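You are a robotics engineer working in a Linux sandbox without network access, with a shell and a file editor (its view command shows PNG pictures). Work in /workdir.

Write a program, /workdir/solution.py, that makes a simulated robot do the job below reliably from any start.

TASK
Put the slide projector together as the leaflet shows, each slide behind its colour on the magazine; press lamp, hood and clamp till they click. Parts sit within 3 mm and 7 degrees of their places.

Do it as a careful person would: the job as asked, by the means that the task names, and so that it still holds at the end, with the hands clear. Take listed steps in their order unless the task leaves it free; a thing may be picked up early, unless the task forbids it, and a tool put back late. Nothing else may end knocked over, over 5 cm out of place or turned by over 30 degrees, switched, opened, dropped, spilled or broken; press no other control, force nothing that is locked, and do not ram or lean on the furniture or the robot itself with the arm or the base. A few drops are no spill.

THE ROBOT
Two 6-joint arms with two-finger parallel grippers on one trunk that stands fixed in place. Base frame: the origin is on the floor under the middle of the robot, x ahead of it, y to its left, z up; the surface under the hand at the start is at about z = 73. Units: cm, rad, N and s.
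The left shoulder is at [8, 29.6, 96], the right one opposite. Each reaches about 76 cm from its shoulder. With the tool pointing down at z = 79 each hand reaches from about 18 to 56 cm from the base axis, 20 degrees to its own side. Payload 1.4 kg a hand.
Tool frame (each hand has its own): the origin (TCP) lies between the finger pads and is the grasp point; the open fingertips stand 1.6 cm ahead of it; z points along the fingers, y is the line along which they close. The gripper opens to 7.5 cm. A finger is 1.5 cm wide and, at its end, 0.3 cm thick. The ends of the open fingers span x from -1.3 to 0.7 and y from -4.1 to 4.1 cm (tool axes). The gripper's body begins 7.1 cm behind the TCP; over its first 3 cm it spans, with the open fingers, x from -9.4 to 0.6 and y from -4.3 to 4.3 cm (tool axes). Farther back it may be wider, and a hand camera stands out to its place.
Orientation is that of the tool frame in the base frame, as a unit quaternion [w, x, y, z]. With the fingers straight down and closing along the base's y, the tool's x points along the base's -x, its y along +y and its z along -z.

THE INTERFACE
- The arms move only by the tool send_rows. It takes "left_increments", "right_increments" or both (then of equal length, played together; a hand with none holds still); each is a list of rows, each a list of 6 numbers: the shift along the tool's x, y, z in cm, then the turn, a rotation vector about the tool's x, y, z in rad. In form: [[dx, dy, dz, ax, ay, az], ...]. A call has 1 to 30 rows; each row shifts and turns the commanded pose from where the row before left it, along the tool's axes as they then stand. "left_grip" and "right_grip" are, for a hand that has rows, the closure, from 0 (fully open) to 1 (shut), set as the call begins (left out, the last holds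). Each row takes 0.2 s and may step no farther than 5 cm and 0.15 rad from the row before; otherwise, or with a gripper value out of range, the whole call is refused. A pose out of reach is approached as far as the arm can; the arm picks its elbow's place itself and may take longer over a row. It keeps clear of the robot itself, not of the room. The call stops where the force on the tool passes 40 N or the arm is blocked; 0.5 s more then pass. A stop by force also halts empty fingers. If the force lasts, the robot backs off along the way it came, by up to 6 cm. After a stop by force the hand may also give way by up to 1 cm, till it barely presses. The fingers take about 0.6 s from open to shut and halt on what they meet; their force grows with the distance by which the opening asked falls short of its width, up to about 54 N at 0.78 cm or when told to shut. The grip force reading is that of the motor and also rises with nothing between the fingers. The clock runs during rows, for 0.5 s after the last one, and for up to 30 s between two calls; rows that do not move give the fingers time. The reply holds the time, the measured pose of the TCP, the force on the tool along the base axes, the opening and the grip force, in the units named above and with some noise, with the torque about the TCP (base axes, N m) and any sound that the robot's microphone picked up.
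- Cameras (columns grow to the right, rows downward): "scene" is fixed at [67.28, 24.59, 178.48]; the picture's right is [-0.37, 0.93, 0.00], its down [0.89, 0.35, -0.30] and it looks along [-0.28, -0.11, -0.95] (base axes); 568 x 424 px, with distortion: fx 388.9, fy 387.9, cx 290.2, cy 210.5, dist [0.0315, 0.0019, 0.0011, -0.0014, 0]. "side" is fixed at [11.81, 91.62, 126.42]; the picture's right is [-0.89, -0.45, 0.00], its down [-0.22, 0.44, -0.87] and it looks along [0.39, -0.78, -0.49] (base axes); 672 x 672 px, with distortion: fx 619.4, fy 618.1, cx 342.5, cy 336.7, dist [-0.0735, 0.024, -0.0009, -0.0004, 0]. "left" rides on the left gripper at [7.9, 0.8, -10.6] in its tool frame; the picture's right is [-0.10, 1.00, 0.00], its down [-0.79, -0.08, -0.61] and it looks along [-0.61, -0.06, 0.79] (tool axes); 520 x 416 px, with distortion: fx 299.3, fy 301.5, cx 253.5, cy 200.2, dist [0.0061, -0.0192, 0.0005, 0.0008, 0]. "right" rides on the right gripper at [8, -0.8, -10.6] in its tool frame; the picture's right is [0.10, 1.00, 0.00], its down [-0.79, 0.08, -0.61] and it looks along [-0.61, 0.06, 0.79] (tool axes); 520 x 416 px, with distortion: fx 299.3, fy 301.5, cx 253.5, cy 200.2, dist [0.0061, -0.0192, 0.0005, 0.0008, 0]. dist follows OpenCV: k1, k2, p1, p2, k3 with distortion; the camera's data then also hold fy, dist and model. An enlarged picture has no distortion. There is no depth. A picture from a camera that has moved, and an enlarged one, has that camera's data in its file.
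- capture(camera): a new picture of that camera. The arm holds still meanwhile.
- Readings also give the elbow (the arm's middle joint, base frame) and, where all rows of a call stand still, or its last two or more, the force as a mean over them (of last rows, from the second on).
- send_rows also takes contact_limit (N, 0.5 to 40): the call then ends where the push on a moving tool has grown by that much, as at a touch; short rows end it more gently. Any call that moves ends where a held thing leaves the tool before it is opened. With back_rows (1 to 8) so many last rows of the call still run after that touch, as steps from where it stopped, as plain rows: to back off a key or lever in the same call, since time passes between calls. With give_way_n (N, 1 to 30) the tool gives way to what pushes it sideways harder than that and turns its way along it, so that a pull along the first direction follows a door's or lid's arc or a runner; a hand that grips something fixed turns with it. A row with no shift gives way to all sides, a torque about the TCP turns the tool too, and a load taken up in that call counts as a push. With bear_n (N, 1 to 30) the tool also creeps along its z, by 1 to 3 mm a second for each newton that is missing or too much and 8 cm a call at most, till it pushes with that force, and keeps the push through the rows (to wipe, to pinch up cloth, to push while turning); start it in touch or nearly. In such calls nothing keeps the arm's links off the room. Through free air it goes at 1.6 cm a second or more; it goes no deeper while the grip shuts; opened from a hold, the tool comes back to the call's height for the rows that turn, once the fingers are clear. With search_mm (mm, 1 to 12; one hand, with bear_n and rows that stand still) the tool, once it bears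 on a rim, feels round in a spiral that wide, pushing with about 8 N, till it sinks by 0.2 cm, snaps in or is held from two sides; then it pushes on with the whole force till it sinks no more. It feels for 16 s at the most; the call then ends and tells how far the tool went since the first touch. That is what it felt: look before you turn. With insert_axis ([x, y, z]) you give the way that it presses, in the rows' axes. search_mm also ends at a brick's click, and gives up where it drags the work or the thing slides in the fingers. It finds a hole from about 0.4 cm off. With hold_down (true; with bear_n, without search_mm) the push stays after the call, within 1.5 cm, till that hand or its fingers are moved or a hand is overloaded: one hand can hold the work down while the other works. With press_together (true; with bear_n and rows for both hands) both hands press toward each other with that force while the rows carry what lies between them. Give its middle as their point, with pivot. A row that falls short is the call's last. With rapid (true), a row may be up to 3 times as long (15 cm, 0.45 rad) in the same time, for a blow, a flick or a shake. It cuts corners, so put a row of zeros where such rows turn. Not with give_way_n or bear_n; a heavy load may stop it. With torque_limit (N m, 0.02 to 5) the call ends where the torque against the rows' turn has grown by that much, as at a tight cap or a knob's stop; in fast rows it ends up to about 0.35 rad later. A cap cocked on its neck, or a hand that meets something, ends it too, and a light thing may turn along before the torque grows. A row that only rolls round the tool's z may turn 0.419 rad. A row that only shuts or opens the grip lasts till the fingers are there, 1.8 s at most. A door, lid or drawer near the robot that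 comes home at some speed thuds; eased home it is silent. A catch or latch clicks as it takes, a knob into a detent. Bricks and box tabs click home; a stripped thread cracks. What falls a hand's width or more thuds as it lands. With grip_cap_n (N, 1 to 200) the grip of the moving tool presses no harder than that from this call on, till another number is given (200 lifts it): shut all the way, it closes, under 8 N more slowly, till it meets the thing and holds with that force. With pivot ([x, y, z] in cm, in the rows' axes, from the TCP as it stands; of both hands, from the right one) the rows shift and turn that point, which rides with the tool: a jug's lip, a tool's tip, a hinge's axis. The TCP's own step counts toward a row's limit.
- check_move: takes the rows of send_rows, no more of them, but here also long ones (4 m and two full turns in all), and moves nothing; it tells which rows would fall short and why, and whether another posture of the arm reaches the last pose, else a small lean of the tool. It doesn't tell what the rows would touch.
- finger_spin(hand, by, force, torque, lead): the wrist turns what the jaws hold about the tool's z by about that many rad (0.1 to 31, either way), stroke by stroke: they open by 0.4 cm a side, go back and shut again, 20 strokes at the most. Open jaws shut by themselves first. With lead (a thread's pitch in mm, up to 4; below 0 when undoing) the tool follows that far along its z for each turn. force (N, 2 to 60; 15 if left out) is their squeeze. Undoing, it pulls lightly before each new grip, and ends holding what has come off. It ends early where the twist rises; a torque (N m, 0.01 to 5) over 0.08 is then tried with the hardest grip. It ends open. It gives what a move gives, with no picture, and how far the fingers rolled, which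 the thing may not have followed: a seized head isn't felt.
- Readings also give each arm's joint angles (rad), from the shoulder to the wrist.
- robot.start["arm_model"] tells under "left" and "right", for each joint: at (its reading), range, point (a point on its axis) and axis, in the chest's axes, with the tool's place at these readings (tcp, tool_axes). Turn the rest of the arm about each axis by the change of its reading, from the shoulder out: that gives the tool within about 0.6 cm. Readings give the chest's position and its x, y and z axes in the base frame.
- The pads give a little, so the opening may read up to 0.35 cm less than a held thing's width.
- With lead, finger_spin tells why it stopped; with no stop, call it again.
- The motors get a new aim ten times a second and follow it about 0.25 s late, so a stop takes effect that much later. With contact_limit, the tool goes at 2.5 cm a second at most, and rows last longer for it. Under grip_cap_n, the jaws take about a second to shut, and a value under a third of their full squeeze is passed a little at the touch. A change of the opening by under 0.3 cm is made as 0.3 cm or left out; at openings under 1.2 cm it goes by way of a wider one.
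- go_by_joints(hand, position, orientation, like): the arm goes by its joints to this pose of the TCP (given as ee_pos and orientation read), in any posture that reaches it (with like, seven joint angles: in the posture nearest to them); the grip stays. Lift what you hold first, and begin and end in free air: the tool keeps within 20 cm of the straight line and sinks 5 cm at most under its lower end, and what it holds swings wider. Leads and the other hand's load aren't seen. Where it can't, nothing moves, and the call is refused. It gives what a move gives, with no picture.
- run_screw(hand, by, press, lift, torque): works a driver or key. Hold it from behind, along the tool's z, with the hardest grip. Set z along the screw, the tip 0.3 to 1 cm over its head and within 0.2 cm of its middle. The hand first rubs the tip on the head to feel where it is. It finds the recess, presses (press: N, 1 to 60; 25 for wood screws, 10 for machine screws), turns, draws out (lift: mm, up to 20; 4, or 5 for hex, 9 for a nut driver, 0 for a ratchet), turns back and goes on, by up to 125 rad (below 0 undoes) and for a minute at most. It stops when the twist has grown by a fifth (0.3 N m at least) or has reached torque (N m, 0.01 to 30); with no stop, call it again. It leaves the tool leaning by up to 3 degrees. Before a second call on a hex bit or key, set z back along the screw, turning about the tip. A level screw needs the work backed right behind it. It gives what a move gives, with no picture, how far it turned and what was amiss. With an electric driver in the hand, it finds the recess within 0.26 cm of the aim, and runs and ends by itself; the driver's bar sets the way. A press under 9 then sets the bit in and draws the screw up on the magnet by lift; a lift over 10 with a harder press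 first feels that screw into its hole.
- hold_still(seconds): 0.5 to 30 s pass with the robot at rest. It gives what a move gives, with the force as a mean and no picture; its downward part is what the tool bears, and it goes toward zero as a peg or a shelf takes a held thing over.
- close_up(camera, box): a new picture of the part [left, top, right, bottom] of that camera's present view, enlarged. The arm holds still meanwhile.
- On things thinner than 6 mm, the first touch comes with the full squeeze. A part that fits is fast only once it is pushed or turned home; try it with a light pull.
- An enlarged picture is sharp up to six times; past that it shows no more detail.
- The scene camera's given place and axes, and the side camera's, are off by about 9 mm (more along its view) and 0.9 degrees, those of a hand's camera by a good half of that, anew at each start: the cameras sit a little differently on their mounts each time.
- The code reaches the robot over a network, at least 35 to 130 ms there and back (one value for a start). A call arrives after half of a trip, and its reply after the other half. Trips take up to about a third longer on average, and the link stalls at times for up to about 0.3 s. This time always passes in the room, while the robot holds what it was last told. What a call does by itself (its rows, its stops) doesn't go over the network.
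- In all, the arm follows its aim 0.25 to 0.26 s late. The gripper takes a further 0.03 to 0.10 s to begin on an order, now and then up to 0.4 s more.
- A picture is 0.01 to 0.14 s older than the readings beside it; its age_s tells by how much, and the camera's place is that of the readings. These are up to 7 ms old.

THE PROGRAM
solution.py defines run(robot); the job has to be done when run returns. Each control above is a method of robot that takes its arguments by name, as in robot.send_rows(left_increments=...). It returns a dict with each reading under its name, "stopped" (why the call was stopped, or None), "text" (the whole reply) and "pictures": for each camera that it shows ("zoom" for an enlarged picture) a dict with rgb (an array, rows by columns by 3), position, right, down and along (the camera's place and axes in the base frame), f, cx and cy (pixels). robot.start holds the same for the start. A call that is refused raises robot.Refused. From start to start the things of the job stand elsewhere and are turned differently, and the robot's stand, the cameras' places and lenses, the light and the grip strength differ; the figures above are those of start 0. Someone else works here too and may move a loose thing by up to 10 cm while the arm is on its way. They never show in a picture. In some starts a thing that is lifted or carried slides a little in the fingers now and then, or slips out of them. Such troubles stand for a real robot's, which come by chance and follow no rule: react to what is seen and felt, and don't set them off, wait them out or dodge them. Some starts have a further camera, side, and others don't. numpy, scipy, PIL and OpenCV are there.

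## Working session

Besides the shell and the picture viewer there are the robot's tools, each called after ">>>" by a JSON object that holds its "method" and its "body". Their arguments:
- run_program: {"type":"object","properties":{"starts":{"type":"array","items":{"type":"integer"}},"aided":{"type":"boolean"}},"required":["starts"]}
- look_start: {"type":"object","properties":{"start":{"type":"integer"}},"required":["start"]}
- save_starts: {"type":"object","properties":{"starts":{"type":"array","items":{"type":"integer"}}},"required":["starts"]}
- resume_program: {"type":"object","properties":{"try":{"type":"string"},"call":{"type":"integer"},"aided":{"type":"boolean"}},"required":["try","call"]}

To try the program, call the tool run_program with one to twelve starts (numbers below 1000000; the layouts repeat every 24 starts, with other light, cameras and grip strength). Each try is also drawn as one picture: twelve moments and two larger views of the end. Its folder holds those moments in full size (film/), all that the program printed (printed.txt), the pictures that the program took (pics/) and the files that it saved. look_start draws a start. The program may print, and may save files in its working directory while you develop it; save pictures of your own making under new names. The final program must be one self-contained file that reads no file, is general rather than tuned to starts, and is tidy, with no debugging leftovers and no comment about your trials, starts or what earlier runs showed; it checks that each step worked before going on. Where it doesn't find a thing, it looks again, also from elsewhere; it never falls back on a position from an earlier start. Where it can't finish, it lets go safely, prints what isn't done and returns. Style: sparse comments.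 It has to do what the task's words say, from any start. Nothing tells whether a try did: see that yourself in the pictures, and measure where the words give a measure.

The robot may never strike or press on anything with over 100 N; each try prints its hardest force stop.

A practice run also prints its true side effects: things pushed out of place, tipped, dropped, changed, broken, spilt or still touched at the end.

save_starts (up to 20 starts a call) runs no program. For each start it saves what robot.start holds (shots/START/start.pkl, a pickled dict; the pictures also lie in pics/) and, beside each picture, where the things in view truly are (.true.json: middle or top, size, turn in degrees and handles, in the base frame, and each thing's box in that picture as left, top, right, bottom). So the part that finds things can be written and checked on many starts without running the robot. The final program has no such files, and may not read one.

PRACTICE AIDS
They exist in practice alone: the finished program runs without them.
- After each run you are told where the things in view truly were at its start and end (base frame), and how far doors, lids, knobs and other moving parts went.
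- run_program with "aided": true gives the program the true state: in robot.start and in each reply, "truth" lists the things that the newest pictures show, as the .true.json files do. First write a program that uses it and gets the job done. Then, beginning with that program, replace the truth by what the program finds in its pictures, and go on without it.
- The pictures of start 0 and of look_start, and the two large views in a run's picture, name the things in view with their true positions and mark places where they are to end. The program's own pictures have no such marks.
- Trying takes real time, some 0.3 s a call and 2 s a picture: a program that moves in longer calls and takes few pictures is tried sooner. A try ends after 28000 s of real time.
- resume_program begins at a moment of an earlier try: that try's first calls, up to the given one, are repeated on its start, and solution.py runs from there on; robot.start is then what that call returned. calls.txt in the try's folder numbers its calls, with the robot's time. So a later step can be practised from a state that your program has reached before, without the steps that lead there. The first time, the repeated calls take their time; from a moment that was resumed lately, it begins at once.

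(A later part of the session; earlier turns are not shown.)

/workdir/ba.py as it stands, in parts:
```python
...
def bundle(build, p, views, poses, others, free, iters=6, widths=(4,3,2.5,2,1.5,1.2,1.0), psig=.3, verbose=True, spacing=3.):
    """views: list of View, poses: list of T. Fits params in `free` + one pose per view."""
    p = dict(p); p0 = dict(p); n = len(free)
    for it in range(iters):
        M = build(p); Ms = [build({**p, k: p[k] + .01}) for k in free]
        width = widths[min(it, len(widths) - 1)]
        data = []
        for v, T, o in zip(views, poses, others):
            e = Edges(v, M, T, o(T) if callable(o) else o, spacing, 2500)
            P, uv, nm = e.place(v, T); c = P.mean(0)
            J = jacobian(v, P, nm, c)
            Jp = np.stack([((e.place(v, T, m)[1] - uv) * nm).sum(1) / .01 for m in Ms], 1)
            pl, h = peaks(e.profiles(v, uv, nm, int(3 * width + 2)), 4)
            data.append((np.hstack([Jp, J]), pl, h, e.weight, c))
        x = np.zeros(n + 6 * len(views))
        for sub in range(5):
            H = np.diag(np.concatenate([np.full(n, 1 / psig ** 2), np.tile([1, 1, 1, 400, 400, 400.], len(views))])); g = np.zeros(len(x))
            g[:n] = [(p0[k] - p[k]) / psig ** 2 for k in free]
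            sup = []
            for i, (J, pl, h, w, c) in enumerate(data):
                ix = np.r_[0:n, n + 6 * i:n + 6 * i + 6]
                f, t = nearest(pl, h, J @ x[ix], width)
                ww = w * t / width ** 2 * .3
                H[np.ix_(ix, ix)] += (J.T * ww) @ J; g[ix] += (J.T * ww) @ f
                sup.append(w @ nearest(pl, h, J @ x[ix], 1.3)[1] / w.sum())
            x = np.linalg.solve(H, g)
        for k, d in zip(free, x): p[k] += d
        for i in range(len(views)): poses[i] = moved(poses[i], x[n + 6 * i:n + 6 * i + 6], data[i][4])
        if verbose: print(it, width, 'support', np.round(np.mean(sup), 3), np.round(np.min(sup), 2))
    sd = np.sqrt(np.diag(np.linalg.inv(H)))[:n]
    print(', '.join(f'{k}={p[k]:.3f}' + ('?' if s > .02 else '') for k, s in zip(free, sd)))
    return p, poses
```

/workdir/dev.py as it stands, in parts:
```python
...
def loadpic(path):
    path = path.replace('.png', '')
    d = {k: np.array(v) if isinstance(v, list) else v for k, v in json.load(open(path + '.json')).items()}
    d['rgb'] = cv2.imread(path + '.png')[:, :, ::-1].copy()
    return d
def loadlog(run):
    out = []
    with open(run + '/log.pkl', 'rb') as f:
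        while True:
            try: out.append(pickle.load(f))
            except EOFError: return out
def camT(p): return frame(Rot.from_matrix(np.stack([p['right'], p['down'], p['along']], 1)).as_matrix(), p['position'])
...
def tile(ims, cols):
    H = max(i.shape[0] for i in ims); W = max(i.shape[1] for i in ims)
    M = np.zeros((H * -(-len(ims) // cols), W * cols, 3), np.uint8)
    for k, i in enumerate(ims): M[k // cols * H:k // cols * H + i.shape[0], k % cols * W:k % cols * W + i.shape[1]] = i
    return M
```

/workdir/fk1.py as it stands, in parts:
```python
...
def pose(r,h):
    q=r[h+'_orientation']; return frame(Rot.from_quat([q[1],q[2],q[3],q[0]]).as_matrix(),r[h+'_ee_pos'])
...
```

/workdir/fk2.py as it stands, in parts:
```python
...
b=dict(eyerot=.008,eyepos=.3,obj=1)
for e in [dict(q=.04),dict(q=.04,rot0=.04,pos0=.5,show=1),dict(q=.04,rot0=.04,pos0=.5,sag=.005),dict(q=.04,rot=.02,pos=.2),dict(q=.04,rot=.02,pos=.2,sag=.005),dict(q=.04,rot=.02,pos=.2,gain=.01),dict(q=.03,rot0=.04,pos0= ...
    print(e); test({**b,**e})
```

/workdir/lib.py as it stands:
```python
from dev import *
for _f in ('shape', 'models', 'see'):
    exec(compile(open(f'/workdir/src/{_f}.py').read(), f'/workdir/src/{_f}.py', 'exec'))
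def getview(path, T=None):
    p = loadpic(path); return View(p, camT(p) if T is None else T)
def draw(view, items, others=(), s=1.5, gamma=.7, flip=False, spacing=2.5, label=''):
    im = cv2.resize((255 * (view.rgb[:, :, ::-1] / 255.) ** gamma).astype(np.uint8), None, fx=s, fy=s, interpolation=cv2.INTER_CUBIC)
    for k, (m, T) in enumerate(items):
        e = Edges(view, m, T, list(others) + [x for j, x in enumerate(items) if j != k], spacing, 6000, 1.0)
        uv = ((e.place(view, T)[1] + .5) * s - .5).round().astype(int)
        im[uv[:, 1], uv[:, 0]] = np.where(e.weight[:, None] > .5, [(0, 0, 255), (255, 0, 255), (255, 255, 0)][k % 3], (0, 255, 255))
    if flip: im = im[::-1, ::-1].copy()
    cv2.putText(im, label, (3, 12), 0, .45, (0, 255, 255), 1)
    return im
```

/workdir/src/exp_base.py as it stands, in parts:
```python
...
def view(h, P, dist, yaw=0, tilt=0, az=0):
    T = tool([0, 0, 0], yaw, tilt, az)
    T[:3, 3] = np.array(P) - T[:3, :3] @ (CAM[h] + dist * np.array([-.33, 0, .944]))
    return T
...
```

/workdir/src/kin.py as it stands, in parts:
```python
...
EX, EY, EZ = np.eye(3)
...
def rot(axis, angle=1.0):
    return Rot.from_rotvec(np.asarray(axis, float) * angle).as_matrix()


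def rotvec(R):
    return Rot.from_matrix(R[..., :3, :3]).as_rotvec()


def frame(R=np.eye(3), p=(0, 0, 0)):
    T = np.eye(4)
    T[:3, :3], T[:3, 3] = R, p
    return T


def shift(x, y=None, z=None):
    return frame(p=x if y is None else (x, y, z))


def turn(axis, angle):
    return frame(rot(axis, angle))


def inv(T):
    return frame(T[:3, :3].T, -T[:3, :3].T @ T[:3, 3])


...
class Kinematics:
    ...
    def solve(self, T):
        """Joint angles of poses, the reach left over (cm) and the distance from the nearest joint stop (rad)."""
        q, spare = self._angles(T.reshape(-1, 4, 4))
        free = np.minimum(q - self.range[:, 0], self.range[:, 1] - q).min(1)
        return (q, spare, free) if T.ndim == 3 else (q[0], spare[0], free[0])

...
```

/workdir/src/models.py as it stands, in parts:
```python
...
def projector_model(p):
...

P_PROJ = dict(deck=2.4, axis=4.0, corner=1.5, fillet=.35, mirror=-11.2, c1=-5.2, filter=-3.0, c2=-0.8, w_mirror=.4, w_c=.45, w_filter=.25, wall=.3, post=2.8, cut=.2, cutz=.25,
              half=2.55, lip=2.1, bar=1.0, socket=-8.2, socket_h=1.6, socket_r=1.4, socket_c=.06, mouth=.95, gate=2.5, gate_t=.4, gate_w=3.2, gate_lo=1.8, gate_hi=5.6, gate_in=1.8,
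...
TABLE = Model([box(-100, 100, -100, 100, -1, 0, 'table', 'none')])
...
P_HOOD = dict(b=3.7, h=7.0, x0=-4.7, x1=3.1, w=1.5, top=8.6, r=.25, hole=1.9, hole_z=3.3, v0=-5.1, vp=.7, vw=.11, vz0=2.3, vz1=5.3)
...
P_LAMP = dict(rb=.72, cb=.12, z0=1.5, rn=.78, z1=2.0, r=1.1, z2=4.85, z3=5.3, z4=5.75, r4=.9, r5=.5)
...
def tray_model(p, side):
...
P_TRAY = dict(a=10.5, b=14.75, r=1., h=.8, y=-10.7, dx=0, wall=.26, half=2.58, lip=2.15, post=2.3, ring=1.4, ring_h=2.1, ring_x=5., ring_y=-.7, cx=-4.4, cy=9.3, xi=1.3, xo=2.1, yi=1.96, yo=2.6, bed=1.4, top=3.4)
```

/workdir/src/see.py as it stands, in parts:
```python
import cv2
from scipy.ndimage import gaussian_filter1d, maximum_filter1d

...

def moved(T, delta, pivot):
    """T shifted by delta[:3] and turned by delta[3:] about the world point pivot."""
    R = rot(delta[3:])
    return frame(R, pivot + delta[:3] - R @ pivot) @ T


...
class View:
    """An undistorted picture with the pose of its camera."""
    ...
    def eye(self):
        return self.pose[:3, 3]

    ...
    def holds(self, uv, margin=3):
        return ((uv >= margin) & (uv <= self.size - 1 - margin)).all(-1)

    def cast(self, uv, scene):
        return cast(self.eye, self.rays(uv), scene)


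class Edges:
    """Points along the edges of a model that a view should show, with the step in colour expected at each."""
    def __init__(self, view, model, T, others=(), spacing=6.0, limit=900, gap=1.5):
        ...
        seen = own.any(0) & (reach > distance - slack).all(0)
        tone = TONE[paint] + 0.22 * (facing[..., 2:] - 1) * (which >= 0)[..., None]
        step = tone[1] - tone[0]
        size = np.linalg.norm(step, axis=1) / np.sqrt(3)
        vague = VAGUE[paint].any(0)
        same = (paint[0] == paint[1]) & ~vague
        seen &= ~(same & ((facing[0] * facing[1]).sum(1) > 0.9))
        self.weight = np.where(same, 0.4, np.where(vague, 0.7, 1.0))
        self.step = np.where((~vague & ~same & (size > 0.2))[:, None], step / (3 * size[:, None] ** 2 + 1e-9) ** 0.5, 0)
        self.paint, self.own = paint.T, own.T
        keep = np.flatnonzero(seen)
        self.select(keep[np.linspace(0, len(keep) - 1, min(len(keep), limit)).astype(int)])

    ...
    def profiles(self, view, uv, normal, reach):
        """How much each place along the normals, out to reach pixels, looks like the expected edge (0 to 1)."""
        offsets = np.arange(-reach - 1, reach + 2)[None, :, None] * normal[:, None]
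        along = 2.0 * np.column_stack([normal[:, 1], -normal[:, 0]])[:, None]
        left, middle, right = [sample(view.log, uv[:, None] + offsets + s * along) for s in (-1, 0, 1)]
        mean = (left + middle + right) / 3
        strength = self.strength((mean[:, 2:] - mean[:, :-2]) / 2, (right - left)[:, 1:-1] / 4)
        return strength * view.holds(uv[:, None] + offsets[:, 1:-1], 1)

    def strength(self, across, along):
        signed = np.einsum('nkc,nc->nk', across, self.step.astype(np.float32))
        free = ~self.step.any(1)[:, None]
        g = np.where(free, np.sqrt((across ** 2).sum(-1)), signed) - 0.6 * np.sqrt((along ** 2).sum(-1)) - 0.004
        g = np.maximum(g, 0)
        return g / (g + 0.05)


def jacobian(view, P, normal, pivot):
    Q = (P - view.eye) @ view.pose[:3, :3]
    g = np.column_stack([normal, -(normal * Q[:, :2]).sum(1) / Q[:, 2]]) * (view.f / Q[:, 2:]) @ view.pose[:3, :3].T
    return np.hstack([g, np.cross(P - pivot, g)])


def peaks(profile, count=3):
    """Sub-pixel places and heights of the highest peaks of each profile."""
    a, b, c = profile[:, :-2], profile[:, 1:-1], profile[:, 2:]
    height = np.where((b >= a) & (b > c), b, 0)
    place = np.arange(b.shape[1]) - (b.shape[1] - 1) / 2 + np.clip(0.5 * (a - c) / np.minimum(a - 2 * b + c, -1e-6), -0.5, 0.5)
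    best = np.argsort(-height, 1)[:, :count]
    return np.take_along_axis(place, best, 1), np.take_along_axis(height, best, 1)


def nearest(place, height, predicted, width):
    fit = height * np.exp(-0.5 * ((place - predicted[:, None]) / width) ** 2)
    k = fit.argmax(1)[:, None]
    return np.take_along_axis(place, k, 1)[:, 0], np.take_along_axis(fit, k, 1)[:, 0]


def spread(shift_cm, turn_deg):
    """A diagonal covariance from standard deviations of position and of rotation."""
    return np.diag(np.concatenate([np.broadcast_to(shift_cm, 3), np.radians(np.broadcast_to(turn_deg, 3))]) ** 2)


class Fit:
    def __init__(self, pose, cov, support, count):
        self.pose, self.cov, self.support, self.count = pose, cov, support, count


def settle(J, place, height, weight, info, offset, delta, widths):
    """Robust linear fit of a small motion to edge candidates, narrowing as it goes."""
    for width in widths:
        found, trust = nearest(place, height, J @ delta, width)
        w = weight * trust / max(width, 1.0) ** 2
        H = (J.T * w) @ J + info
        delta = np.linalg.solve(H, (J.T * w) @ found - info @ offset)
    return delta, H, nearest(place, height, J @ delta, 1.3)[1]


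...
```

View /workdir/v/a.png

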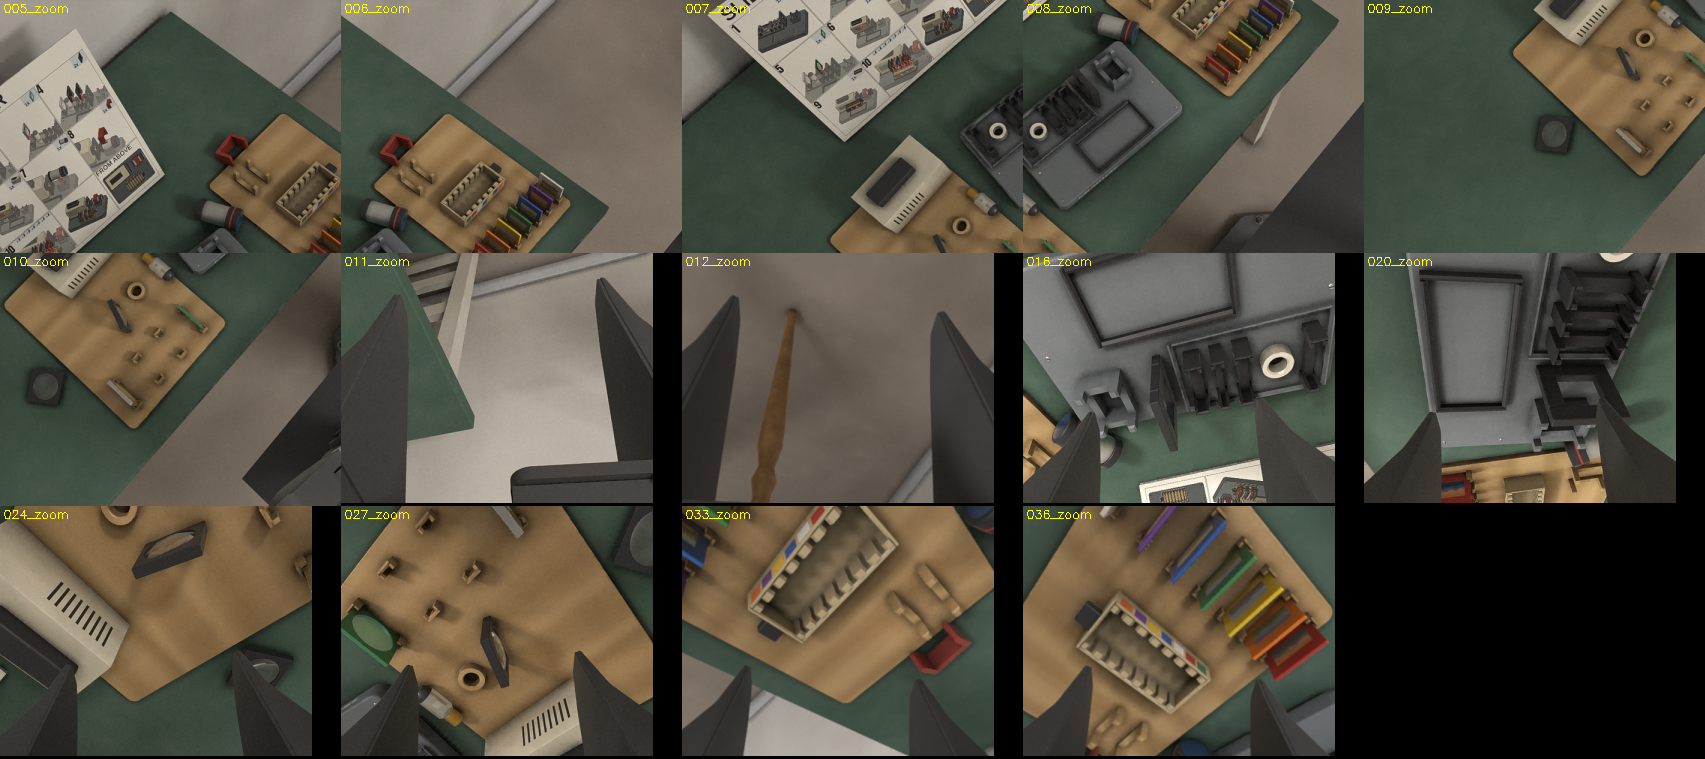

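```bash
cd /workdir && python - <<'E'
s=open('src/see.py').read()
i=s.index("def jacobian(view")
s=s[:i]+'''def jacobian(view, P, normal, pivot):
    """Pixels that the points move along the given picture directions for a small motion (shift, turn about pivot)."""
    Q = (P - view.eye) @ view.pose[:3, :3]
    g = np.column_stack([normal, -(normal * Q[:, :2]).sum(1) / Q[:, 2]]) * (view.f / Q[:, 2:]) @ view.pose[:3, :3].T
    return np.hstack([g, np.cross(P - pivot, g)])


def peaks(profile, count=3):
    """Sub-pixel places and heights of the highest peaks of each profile."""
    a, b, c = profile[:, :-2], profile[:, 1:-1], profile[:, 2:]
    height = np.where((b >= a) & (b > c), b, 0)
    place = np.arange(b.shape[1]) - (b.shape[1] - 1) / 2 + np.clip(0.5 * (a - c) / np.minimum(a - 2 * b + c, -1e-6), -0.5, 0.5)
    best = np.argsort(-height, 1)[:, :count]
    return np.take_along_axis(place, best, 1), np.take_along_axis(height, best, 1)


def nearest(place, height, predicted, width):
    match = height * np.exp(-0.5 * ((place - predicted[:, None]) / width) ** 2)
    k = match.argmax(1)[:, None]
    return np.take_along_axis(place, k, 1)[:, 0], np.take_along_axis(match, k, 1)[:, 0]


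def spread(shift_cm, turn_deg):
    """A diagonal covariance from standard deviations of position and of rotation."""
    return np.diag(np.concatenate([np.broadcast_to(shift_cm, 3), np.radians(np.broadcast_to(turn_deg, 3))]) ** 2)


def draw_from(cov, count):
    values, vectors = np.linalg.eigh(cov)
    return np.random.default_rng(1).standard_normal((count, 6)) * np.sqrt(np.maximum(values, 0)) @ vectors.T


def guesses(view, edges, T, cov, count=6):
    """Likely motions of a model: turns and scales drawn from cov, each tried at every shift in the picture."""
    some = np.linspace(0, len(edges.index) - 1, min(len(edges.index), 160)).astype(int)
    P, uv, normal = [x[some] for x in edges.place(view, T)]
    J = np.stack([jacobian(view, P, np.tile(e, (len(P), 1)), T[:3, 3]) for e in np.eye(2)], 1)
    mean = J.mean(0)
    across = mean @ cov @ mean.T
    gain = cov @ mean.T @ np.linalg.inv(across)
    rest = draw_from(cov - gain @ mean @ cov, 120) * np.linspace(0, 1.3, 120)[:, None] ** 0.5
    warp = np.einsum('nij,rj->rni', J, rest)
    sigma = np.sqrt(across.diagonal().max())
    cell = float(np.clip(max(sigma / 14, np.sqrt((warp ** 2).mean()) / 2.5), 2, 7))
    half, margin = int(min(2.8 * sigma, 220) / cell) + 1, int(min(np.abs(warp).max() / cell + 1, 12))
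    warp = np.clip(np.rint(warp / cell).astype(int), -margin, margin) + margin
    grid = cell * np.stack(np.meshgrid(*[np.arange(-half - margin, half + margin + 1)] * 2), -1).astype(np.float32)
    slopes = view.slopes(cell)
    score = np.zeros((len(rest), 2 * half + 1, 2 * half + 1), np.float32)
    for i, k in enumerate(some):
        at = (uv[i] + grid @ (J[i] @ gain).T).astype(np.float32)
        gx, gy = [cv2.remap(g, at, None, cv2.INTER_NEAREST) for g in slopes]
        nx, ny = normal[i].astype(np.float32)
        response = strength(nx * gx + ny * gy, ny * gx - nx * gy, edges.step[k])
        response = cv2.GaussianBlur(response, (3, 3), 0.7) - 0.7 * cv2.blur(response, (9, 9))
        score += sliding_window_view(response * float(edges.weight[k]), score.shape[1:])[warp[:, i, 1], warp[:, i, 0]]
    shifts = grid[margin:-margin, margin:-margin]
    top = score.max(0) - 0.004 * edges.weight[some].sum() * ((shifts @ np.linalg.inv(across)) * shifts).sum(-1)
    rows, columns = np.nonzero(top == cv2.dilate(top, np.ones((3, 3))))
    order = np.argsort(-top[rows, columns])[:count]
    return [gain @ shifts[r, c] + rest[score[:, r, c].argmax()] for r, c in zip(rows[order], columns[order])], cell


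class Fit:
    """A pose, the share of its edges that the picture bears out, and what the picture alone tells about it."""

    def __init__(self, pose, support=0.0, count=0, info=np.zeros((6, 6)), cost=0.0):
        self.pose, self.support, self.count, self.info, self.cost = pose, support, count, info, cost
        self.merit = support - 0.004 * cost


def difference(T, start):
    return np.concatenate([T[:3, 3] - start[:3, 3], rotvec(T[:3, :3] @ start[:3, :3].T)])


def settle(view, edges, now, T, prior, width):
    """One robust step from the pose now toward the nearest edges, narrowing as it goes."""
    P, uv, normal = edges.place(view, now)
    J, offset, delta = jacobian(view, P, normal, now[:3, 3]), difference(now, T), np.zeros(6)
    place, height = peaks(edges.profiles(view, uv, normal, int(2.5 * width) + 1), 4)
    weight = edges.weight * min(0.5, 60 / edges.weight.sum())
    for width in np.geomspace(width, 1.0, 7):
        found, trust = nearest(place, height, J @ delta, width)
        w = weight * trust / width
        info = (J.T * w) @ J
        delta = np.linalg.solve(info + prior, (J.T * w) @ found - prior @ offset)
    support = edges.weight @ nearest(place, height, J @ delta, 1.3)[1] / edges.weight.sum()
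    return Fit(moved(now, delta), support, len(J), info, (offset + delta) @ prior @ (offset + delta))


def fit(view, model, T, cov, others=(), search=True, spacing=4.0):
    """Pose of a model from its edges in a view, given a guess T and that guess's covariance."""
    prior = np.linalg.inv(cov)
    edges = Edges(view, model, T, others, spacing)
    if len(edges.index) < 12:
        return Fit(T)
    starts, cell = guesses(view, edges, T, cov) if search else ([], 2.0)
    found = [settle(view, edges, moved(T, delta), T, prior, 1.3 * cell) for delta in [np.zeros(6), *starts]]
    found = sorted(found, key=lambda f: -f.merit)[:3]
    best = max((settle(view, edges, f.pose, T, prior, 3.0) for f in found), key=lambda f: f.merit)
    for _ in range(3):
        edges, before = Edges(view, model, best.pose, others, spacing), best.pose
        if len(edges.index) < 12:
            return Fit(T)
        best = settle(view, edges, before, T, prior, 2.2)
        if np.abs(edges.place(view, best.pose)[1] - edges.place(view, before)[1]).max() < 1.0:
            break
    return best
'''
s=s.replace('''def moved(T, delta, pivot):
    """T shifted by delta[:3] and turned by delta[3:] about the world point pivot."""
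    R = rot(delta[3:])
    return frame(R, pivot + delta[:3] - R @ pivot) @ T
''','''def moved(T, delta):
    """T shifted by delta[:3] and turned about its own origin by delta[3:], both in the base's axes."""
    return frame(rot(delta[3:]) @ T[:3, :3], T[:3, 3] + delta[:3])
''')
s=s.replace("from scipy.ndimage import gaussian_filter1d, maximum_filter1d","from numpy.lib.stride_tricks import sliding_window_view")
s=s.replace('''        strength = self.strength((mean[:, 2:] - mean[:, :-2]) / 2, (right - left)[:, 1:-1] / 4)
        return strength * view.holds(uv[:, None] + offsets[:, 1:-1], 1)

    def strength(self, across, along):
        signed = np.einsum('nkc,nc->nk', across, self.step.astype(np.float32))
        free = ~self.step.any(1)[:, None]
        g = np.where(free, np.sqrt((across ** 2).sum(-1)), signed) - 0.6 * np.sqrt((along ** 2).sum(-1)) - 0.004
        g = np.maximum(g, 0)
        return g / (g + 0.05)
''','''        found = strength((mean[:, 2:] - mean[:, :-2]) / 2, (right - left)[:, 1:-1] / 4, self.step[:, None])
        return found * view.holds(uv[:, None] + offsets[:, 1:-1], 1)


def strength(across, along, step):
    """How much a slope of colour looks like an edge with the given step; a step of zero stands for any."""
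    dot = lambda a, b: np.einsum('...c,...c->...', a, b)
    g = np.where(step.any(-1), dot(across, step), np.sqrt(dot(across, across))) - 0.6 * np.sqrt(dot(along, along)) - 0.004
    g = np.maximum(g, 0)
    return g / (g + 0.05)
''')
s=s.replace("** 0.5, 0)\n        self.paint","** 0.5, 0).astype(np.float32)\n        self.paint")
s=s.replace('''    def cast(self, uv, scene):''','''    def slopes(self, cell):
        soft = cv2.GaussianBlur(self.log, (0, 0), 0.45 * cell)
        return [cv2.Sobel(soft, -1, x, 1 - x, scale=cell / 16) for x in (1, 0)]

    def cast(self, uv, scene):''')
open('src/see.py','w').write(s)
s=open('ba.py').read()
s=s.replace("c = P.mean(0)","c = T[:3, 3]").replace("x[n + 6 * i:n + 6 * i + 6], data[i][4])","x[n + 6 * i:n + 6 * i + 6])").replace("np.tile([1, 1, 1, 400, 400, 400.]","np.tile([.3, .3, .3, 100, 100, 100.]")
open('ba.py','w').write(s)
E
cat >> lib.py <<'E'
def carry(at, to):
    A = np.eye(6); d = np.asarray(to) - at
    A[:3, 3:] = np.array([[0, d[2], -d[1]], [-d[2], 0, d[0]], [d[1], -d[0], 0]]); return A
def camcov(view, T, s=1., a=3.):
    tcp = view.eye + 13 * view.pose[:3, 2]; A = carry(tcp, T[:3, 3]); return A @ spread(s, a) @ A.T
def Y(d): return turn(EZ, np.radians(d))
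def rundir(s): return f'/workdir/runs/{"009" if s < 12 else "010"}_start{s}'
E
cat > t1.py <<'E'
from lib import *
import time
T0=frame(rot(EZ,np.radians(-90)),[44.5,6,73])
names=['011','016','021','025','030','034','039','044','048','054','059','065','069','074','079','084','090','095']
M=projector_model(P_PROJ); poses=[];ims=[]
for n in names:
    v=getview(f'runs/007_start15/pics/{n}_zoom'); t=time.time()
    r=fit(v,M,T0,camcov(v,T0),[(TABLE,T0)]); poses.append(r.pose); print(n,round(r.support,2),r.count,difference(r.pose,T0)*[1,1,1,57,57,57],round(time.time()-t,2))
    if n>='065': ims.append(draw(v,[(M,r.pose)],[(TABLE,r.pose)],s=.9,flip=True))
pickle.dump((P_PROJ,poses),open('proj1.pkl','wb'))
cv2.imwrite('v/a.png',tile(ims,4))
E
python t1.py
```

```text
011 0.58 900 [-0.25   0.022 -0.021  0.006  1.583 -1.12 ] 0.17
016 0.62 900 [-0.653 -0.013  0.238  0.11   1.789 -1.147] 0.17
021 0.62 900 [-0.447 -0.068  0.194 -0.267  1.305 -1.04 ] 0.16
025 0.61 900 [-0.397 -0.228 -0.02  -0.042  1.468 -1.361] 0.17
030 0.64 900 [-0.087 -0.113  0.111 -0.089  1.378 -1.296] 0.16
034 0.62 900 [-0.012 -0.028  0.228 -0.18   1.575 -1.288] 0.17
039 0.73 900 [-0.217  0.06   0.273 -0.219  1.407 -1.082] 0.17
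044 0.57 900 [-0.181 -0.112  0.102 -0.86   0.852 -0.991] 0.17
048 0.6 900 [-0.173  0.073  0.046 -0.562  1.469 -0.85 ] 0.17
054 0.61 900 [-0.595  0.042 -0.127  0.359  1.567 -1.147] 0.19
059 0.56 900 [-0.078  0.017 -0.076 -0.334  1.088 -0.988] 0.2
065 0.51 900 [-1.404  1.612  1.139  4.278  0.536 -2.297] 0.23
069 0.53 866 [-0.519  1.337  1.703  3.824  0.015 -2.551] 0.21
074 0.57 900 [-0.231  2.353  1.57   4.129 -0.187 -2.989] 0.22
079 0.61 900 [ 0.028  0.404  1.455  2.764 -0.413 -3.285] 0.18
084 0.57 900 [ 0.578  2.289  1.342  4.268  0.124 -3.501] 0.19
090 0.52 900 [-0.55   0.739  1.153  3.659 -0.442 -3.204] 0.17
095 0.5 900 [ 0.306  2.232  2.033  4.743 -0.075 -2.756] 0.19
```

View /workdir/v/a.png

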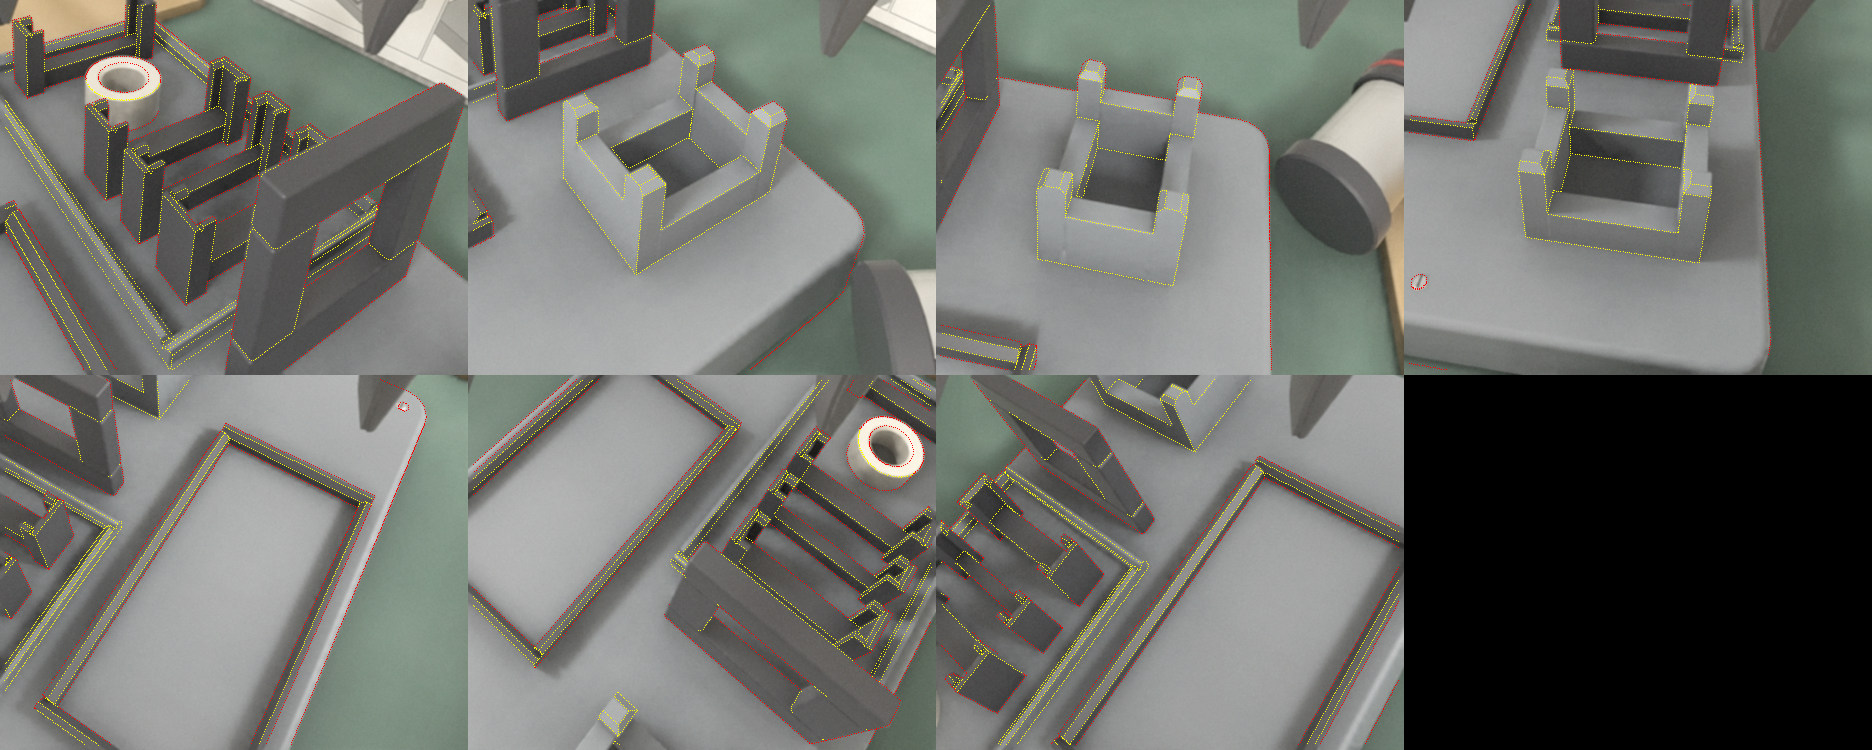

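```bash
cd /workdir && sed -i 's/,show=1)/)/g; s/dict(q=.04,rot0=.04,pos0=.5,sag=.005)/dict(q=.04,rot0=.04,pos0=.5,sag=.005,show=1)/' fk2.py && python fk2.py
```

```text
23
{'q': 0.04}
   left loo [0.115 0.102 0.136] [0.2   0.338 0.145] ll -77.4
   right loo [0.256 0.249 0.105] [0.27  0.346 0.179] ll -80.8
{'q': 0.04, 'rot0': 0.04, 'pos0': 0.5}
   left loo [0.095 0.101 0.042] [0.172 0.294 0.125] ll -63.8
   right loo [0.102 0.127 0.092] [0.232 0.335 0.156] ll -59.6
{'q': 0.04, 'rot0': 0.04, 'pos0': 0.5, 'sag': 0.005, 'show': 1}
   left loo [0.088 0.097 0.028] [0.168 0.306 0.119] ll -64.4
      q0 [0.033]
      rot0 [ 0.156 -0.758 -0.033]
      pos0 [-0.331 -0.094 -0.08 ]
      sag0 [0.]
      q1 [-0.686]
      sag1 [0.072]
      q2 [0.381]
      sag2 [0.089]
      q3 [-1.456]
      sag3 [0.018]
      q4 [0.416]
      sag4 [-0.014]
      q5 [0.936]
      sag5 [-0.]
      eyerot [-0.373 -0.127 -0.07 ]
      eyepos [0.192 0.055 0.038]
      obj [-2.274 -0.646 13.141]
   right loo [0.104 0.128 0.093] [0.208 0.358 0.16 ] ll -61.7
      q0 [0.292]
      rot0 [-0.187 -0.757  0.292]
      pos0 [ 0.914  0.299 -0.047]
      sag0 [0.]
      q1 [0.138]
      sag1 [0.035]
      q2 [0.288]
      sag2 [0.029]
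      q3 [2.284]
      sag3 [0.127]
      q4 [1.74]
      sag4 [-0.007]
      q5 [-3.016]
      sag5 [-0.]
      eyerot [-0.142 -0.548  0.161]
      eyepos [-0.404 -0.563  0.809]
      obj [ 6.282  2.053 25.423]
{'q': 0.04, 'rot': 0.02, 'pos': 0.2}
   left loo [0.1   0.106 0.039] [0.199 0.291 0.143] ll -72.8
   right loo [0.122 0.225 0.097] [0.288 0.345 0.146] ll -67.9
{'q': 0.04, 'rot': 0.02, 'pos': 0.2, 'sag': 0.005}
   left loo [0.096 0.108 0.03 ] [0.184 0.324 0.144] ll -74.0
   right loo [0.125 0.232 0.108] [0.274 0.326 0.154] ll -69.2
{'q': 0.04, 'rot': 0.02, 'pos': 0.2, 'gain': 0.01}
   left loo [0.095 0.113 0.03 ] [0.199 0.339 0.136] ll -76.4
   right loo [0.061 0.175 0.115] [0.284 0.316 0.177] ll -66.8
{'q': 0.03, 'rot0': 0.04, 'pos0': 0.5, 'rot': 0.004, 'pos': 0.1, 'sag': 0.004, 'gain': 0.005}
   left loo [0.09  0.105 0.029] [0.18  0.319 0.122] ll -67.5
   right loo [0.081 0.129 0.109] [0.22  0.353 0.17 ] ll -62.1
```

```bash
cd /workdir
python - <<'E'
s=open('src/models.py').read()
import re
i=s.index("P_PROJ = dict(deck=2.4"); j=s.index("TABLE =")
s=s[:i]+s[j:]
s=re.sub(r"P_MAG = .*","P_MAG = dict(a=5.658,b=2.834,t=.30,te=.32,floor=.375,wz=.146,wc=.129,pitch=1.5,slot=.20,rib=1.933,rib_h=2.567,cz=.22,c=.22,tab=1.53,tab_w=.98,tab0=1.36,tab1=2.34,lab=.6,lab0=.885,lab1=2.3)",s)
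s=re.sub(r"P_LENS = .*","P_LENS = dict(end=3.85, rr=2.145, c=.03, c2=.03, x0=-2.755, x1=1.66, rb=1.91, rf=2.15, rs=2.2, s0=2.46, s1=2.75)",s)
open('src/models.py','w').write(s)
E
cat > m_parts.py <<'E'
from ba import *
R='runs/008_start2/pics/'
tab=[(TABLE,shift(50,0,73))]
TR=shift(33.6,-32,73)@Y(-94)@shift(0,10.7,0); TL=shift(33.2,24.4,73)@Y(-89)@shift(0,10.7,0)
trays=[(tray_model(P_TRAY,'right'),TR),(tray_model(P_TRAY,'left'),TL)]
out={}
def do(name,build,p,T0,names,show,extra=(.1,1),fixed=(),paths=None,**k):
    views=[getview(R+f'{n}_zoom') for n in names]
    M=build(p); oth=lambda T:[(m,T@inv(T0)@t) for m,t in tab+(trays if 'tray' not in name else [])]
    rs=[fit(v,M,T0,(camcov(v,T0) if v.eye[2]<130 else spread([1.5,1.5,.5],1))+spread(*extra),oth(T0)) for v in views]; poses=[r.pose for r in rs]
    print(name,[round(r.support,2) for r in rs])
    for rep in range(2):
        p,poses=bundle(build,p,views,poses,[oth]*len(views),[k for k in p if k not in fixed],iters=6,widths=(6,4,3,2.5,2,1.5) if rep==0 else (3,2,1.5),verbose=False)
        M=build(p); rs=[fit(v,M,T,spread(.3,1.),oth(T)) for v,T in zip(views,poses)]; poses=[r.pose for r in rs]
    print([round(r.support,2) for r in rs])
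    out[name]=(p,dict(zip(names,poses)))
    return [draw(views[i],[(M,poses[i])],oth(poses[i]),s=.9,flip=True,spacing=3,gamma=.85) for i in show]
if __name__=='__main__':
  ims=[]
  ims+=do('hood',hood_model,P_HOOD,shift(57.6,25.6,73.8),['097','101','107','008'],[0,1,2],fixed=('b',))
  ims+=do('lamp',lamp_model,P_LAMP,shift(30,4.7,74.1)@Y(180)@turn(EY,np.pi/2)@shift(0,0,-3),['136','141','009'],[0,1],extra=(.5,10),fixed=('r',))
  ims+=do('cond',plate_model,dict(t=.4,a=2.5,r=2.0),shift(39.4,22.8,76.3)@Y(-172),['111','116','121'],[0,2])
  ims+=[draw(getview(R+n+'_zoom'),trays,tab,s=.9,flip=True) for n in ('012','077','081','086','141')]
  cv2.imwrite('v/a.png',tile(ims,4))
E
python m_parts.py
```

```text
hood [np.float64(0.76), np.float64(0.63), np.float64(0.59), np.float64(0.68)]
h=6.721?, x0=-4.781, x1=2.981, w=1.454, top=8.446?, r=0.169?, hole=1.900?, hole_z=3.300?, v0=-5.099, vp=0.705, vw=0.115, vz0=2.278?, vz1=5.217?
h=6.704?, x0=-4.780, x1=2.980, w=1.454, top=8.426?, r=0.170?, hole=1.900?, hole_z=3.300?, v0=-5.100, vp=0.705, vw=0.114, vz0=2.270?, vz1=5.204?
[np.float64(0.75), np.float64(0.78), np.float64(0.81), np.float64(0.79)]
lamp [np.float64(0.53), np.float64(0.45), np.float64(0.57)]
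rb=0.758, cb=0.083?, z0=1.631?, rn=0.785?, z1=2.036?, z2=4.936?, z3=5.262?, z4=5.676?, r4=0.844?, r5=0.517?
rb=0.760, cb=0.108?, z0=1.660?, rn=0.792?, z1=2.059?, z2=4.971?, z3=5.098?, z4=5.527?, r4=0.973?, r5=0.565?
[np.float64(0.68), np.float64(0.69), np.float64(0.66)]
cond [np.float64(0.65), np.float64(0.8), np.float64(0.65)]
t=0.385, a=2.449?, r=1.759?
t=0.385, a=2.452?, r=1.747?
[np.float64(0.72), np.float64(0.83), np.float64(0.66)]
```

View /workdir/v/a.png

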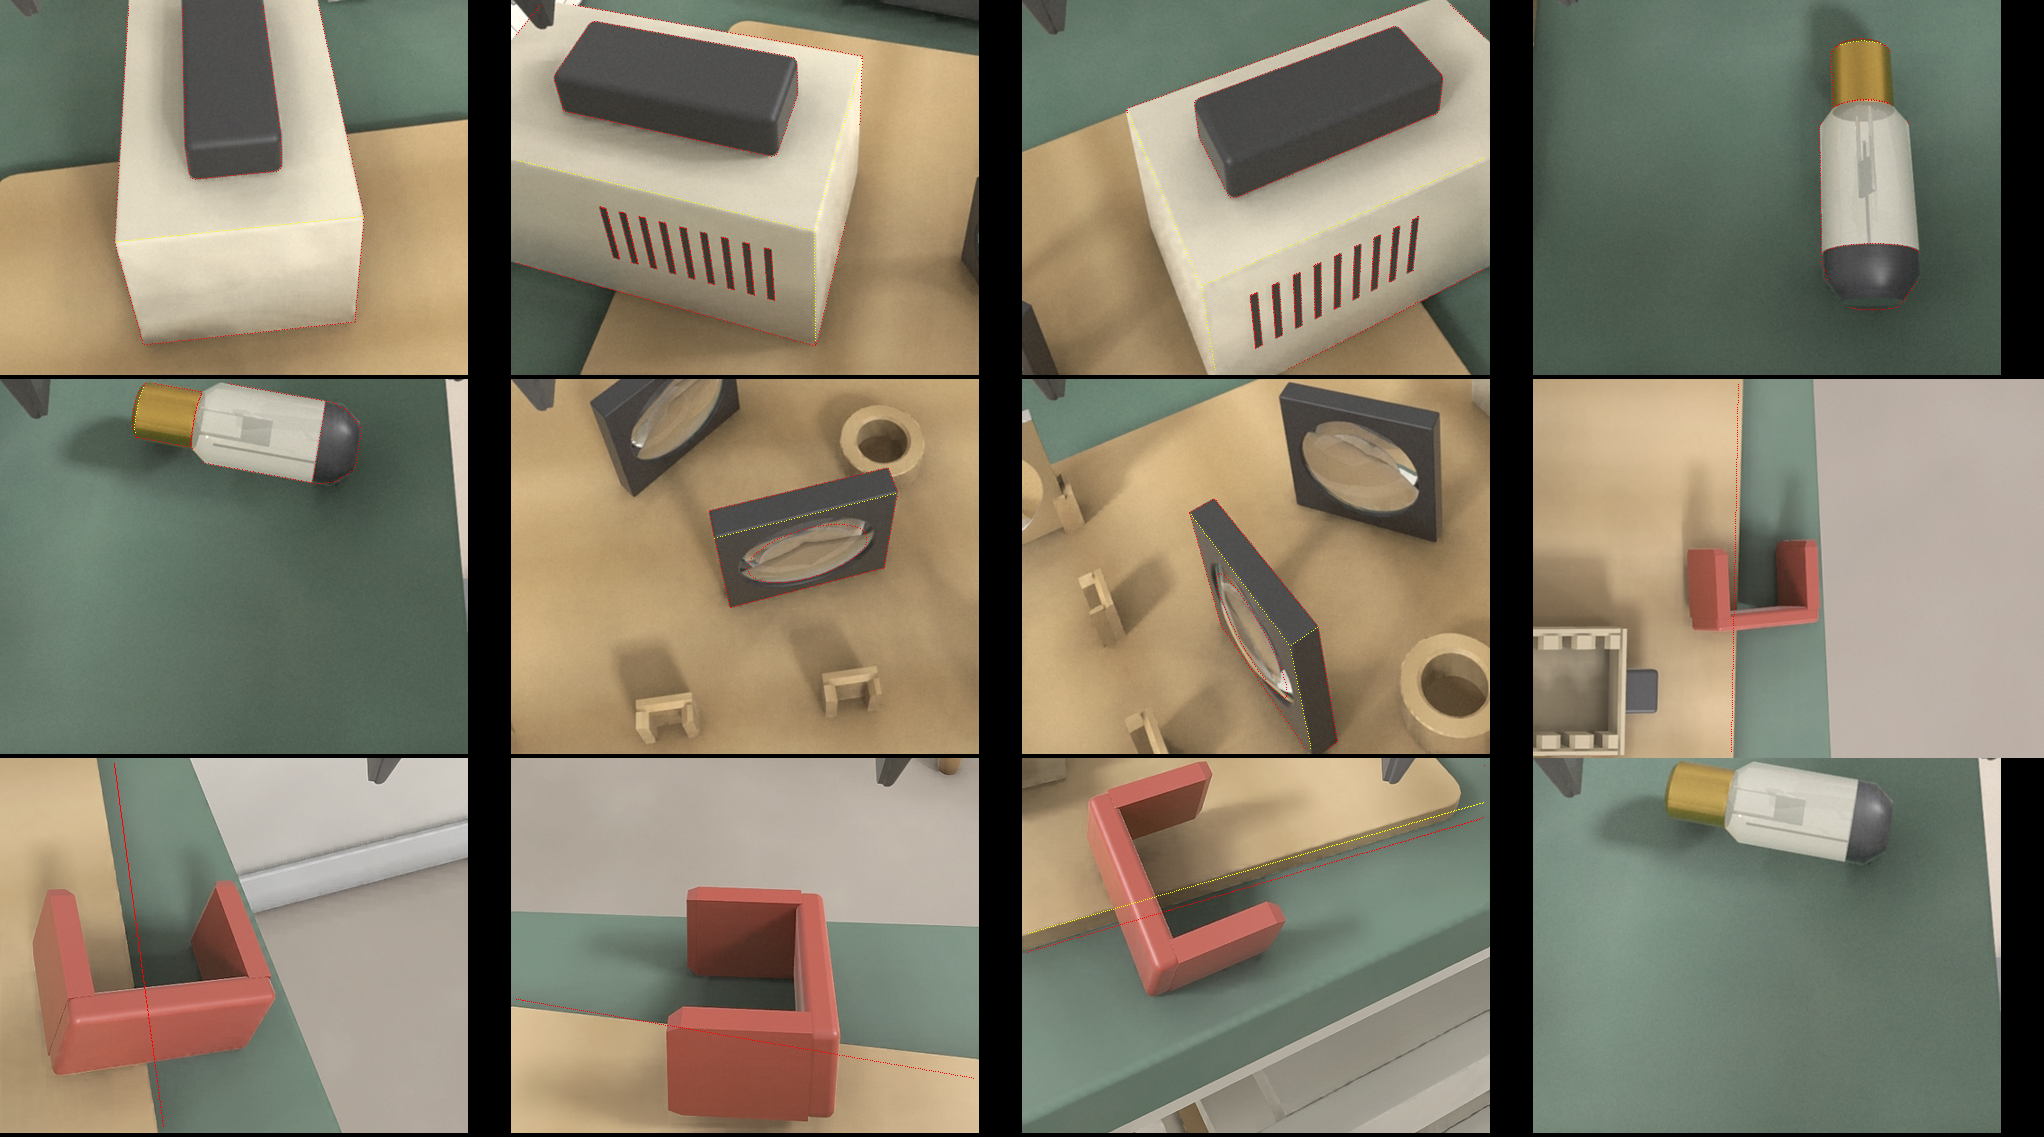

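```bash
cd /workdir && cat >> lib.py <<'E'
def mosaic(s):
    d = rundir(s) + '/pics/'
    wide = loadpic(d + '004_scene') if os.path.exists(d + '004_scene.png') else loadpic(sorted(glob.glob(d + '*_scene.png'))[1])
    tiles = [p for p in map(loadpic, sorted(glob.glob(d + '*_zoom.png'))) if p['position'][2] > 130]
    return View(stitch(wide, tiles), camT(wide))
def truth(s): return loadlog(rundir(s))[0][2]['truth']
E
cat >> src/see.py <<'E'


def stitch(wide, tiles):
    """One picture made of enlarged parts of a fixed camera's view, with the plain picture filling the gaps."""
    f, size = tiles[0]['f'], np.array(tiles[0]['rgb'].shape[1::-1])
    centres = np.array([[t['cx'], t['cy']] for t in tiles])
    c = centres.max(0)
    shape = tuple((c - centres.min(0) + size).astype(int).tolist())
    own = np.array([[wide['f'], 0, wide['cx']], [0, wide.get('fy', wide['f']), wide['cy']], [0, 0, 1]])
    maps = cv2.initUndistortRectifyMap(own, np.array(wide.get('dist', np.zeros(5))), None, np.array([[f, 0, c[0]], [0, f, c[1]], [0, 0, 1]]), shape, cv2.CV_32FC1)
    rgb = cv2.remap(wide['rgb'], *maps, cv2.INTER_LINEAR, borderMode=cv2.BORDER_REPLICATE)
    for tile, centre in zip(tiles, centres):
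        k = f / tile['f']
        cv2.warpAffine(tile['rgb'], np.column_stack([k * np.eye(2), c - k * centre]), shape, rgb, cv2.INTER_LINEAR, cv2.BORDER_TRANSPARENT)
    return dict(rgb=rgb, f=f, cx=c[0], cy=c[1])
E
python - <<'E'
from lib import *
ims=[]
for s in (14,15,8,22):
    v=mosaic(s); print(v.size,v.f); ims.append(cv2.resize(v.rgb[:,:,::-1],None,fx=.75,fy=.75,interpolation=cv2.INTER_AREA))
cv2.imwrite('v/a.png',tile(ims,2))
E
```

```text
[1245  923] 1012.7
[1121  938] 1045.4
[1236  908] 1048.0
[1072 1198] 1075.1
```

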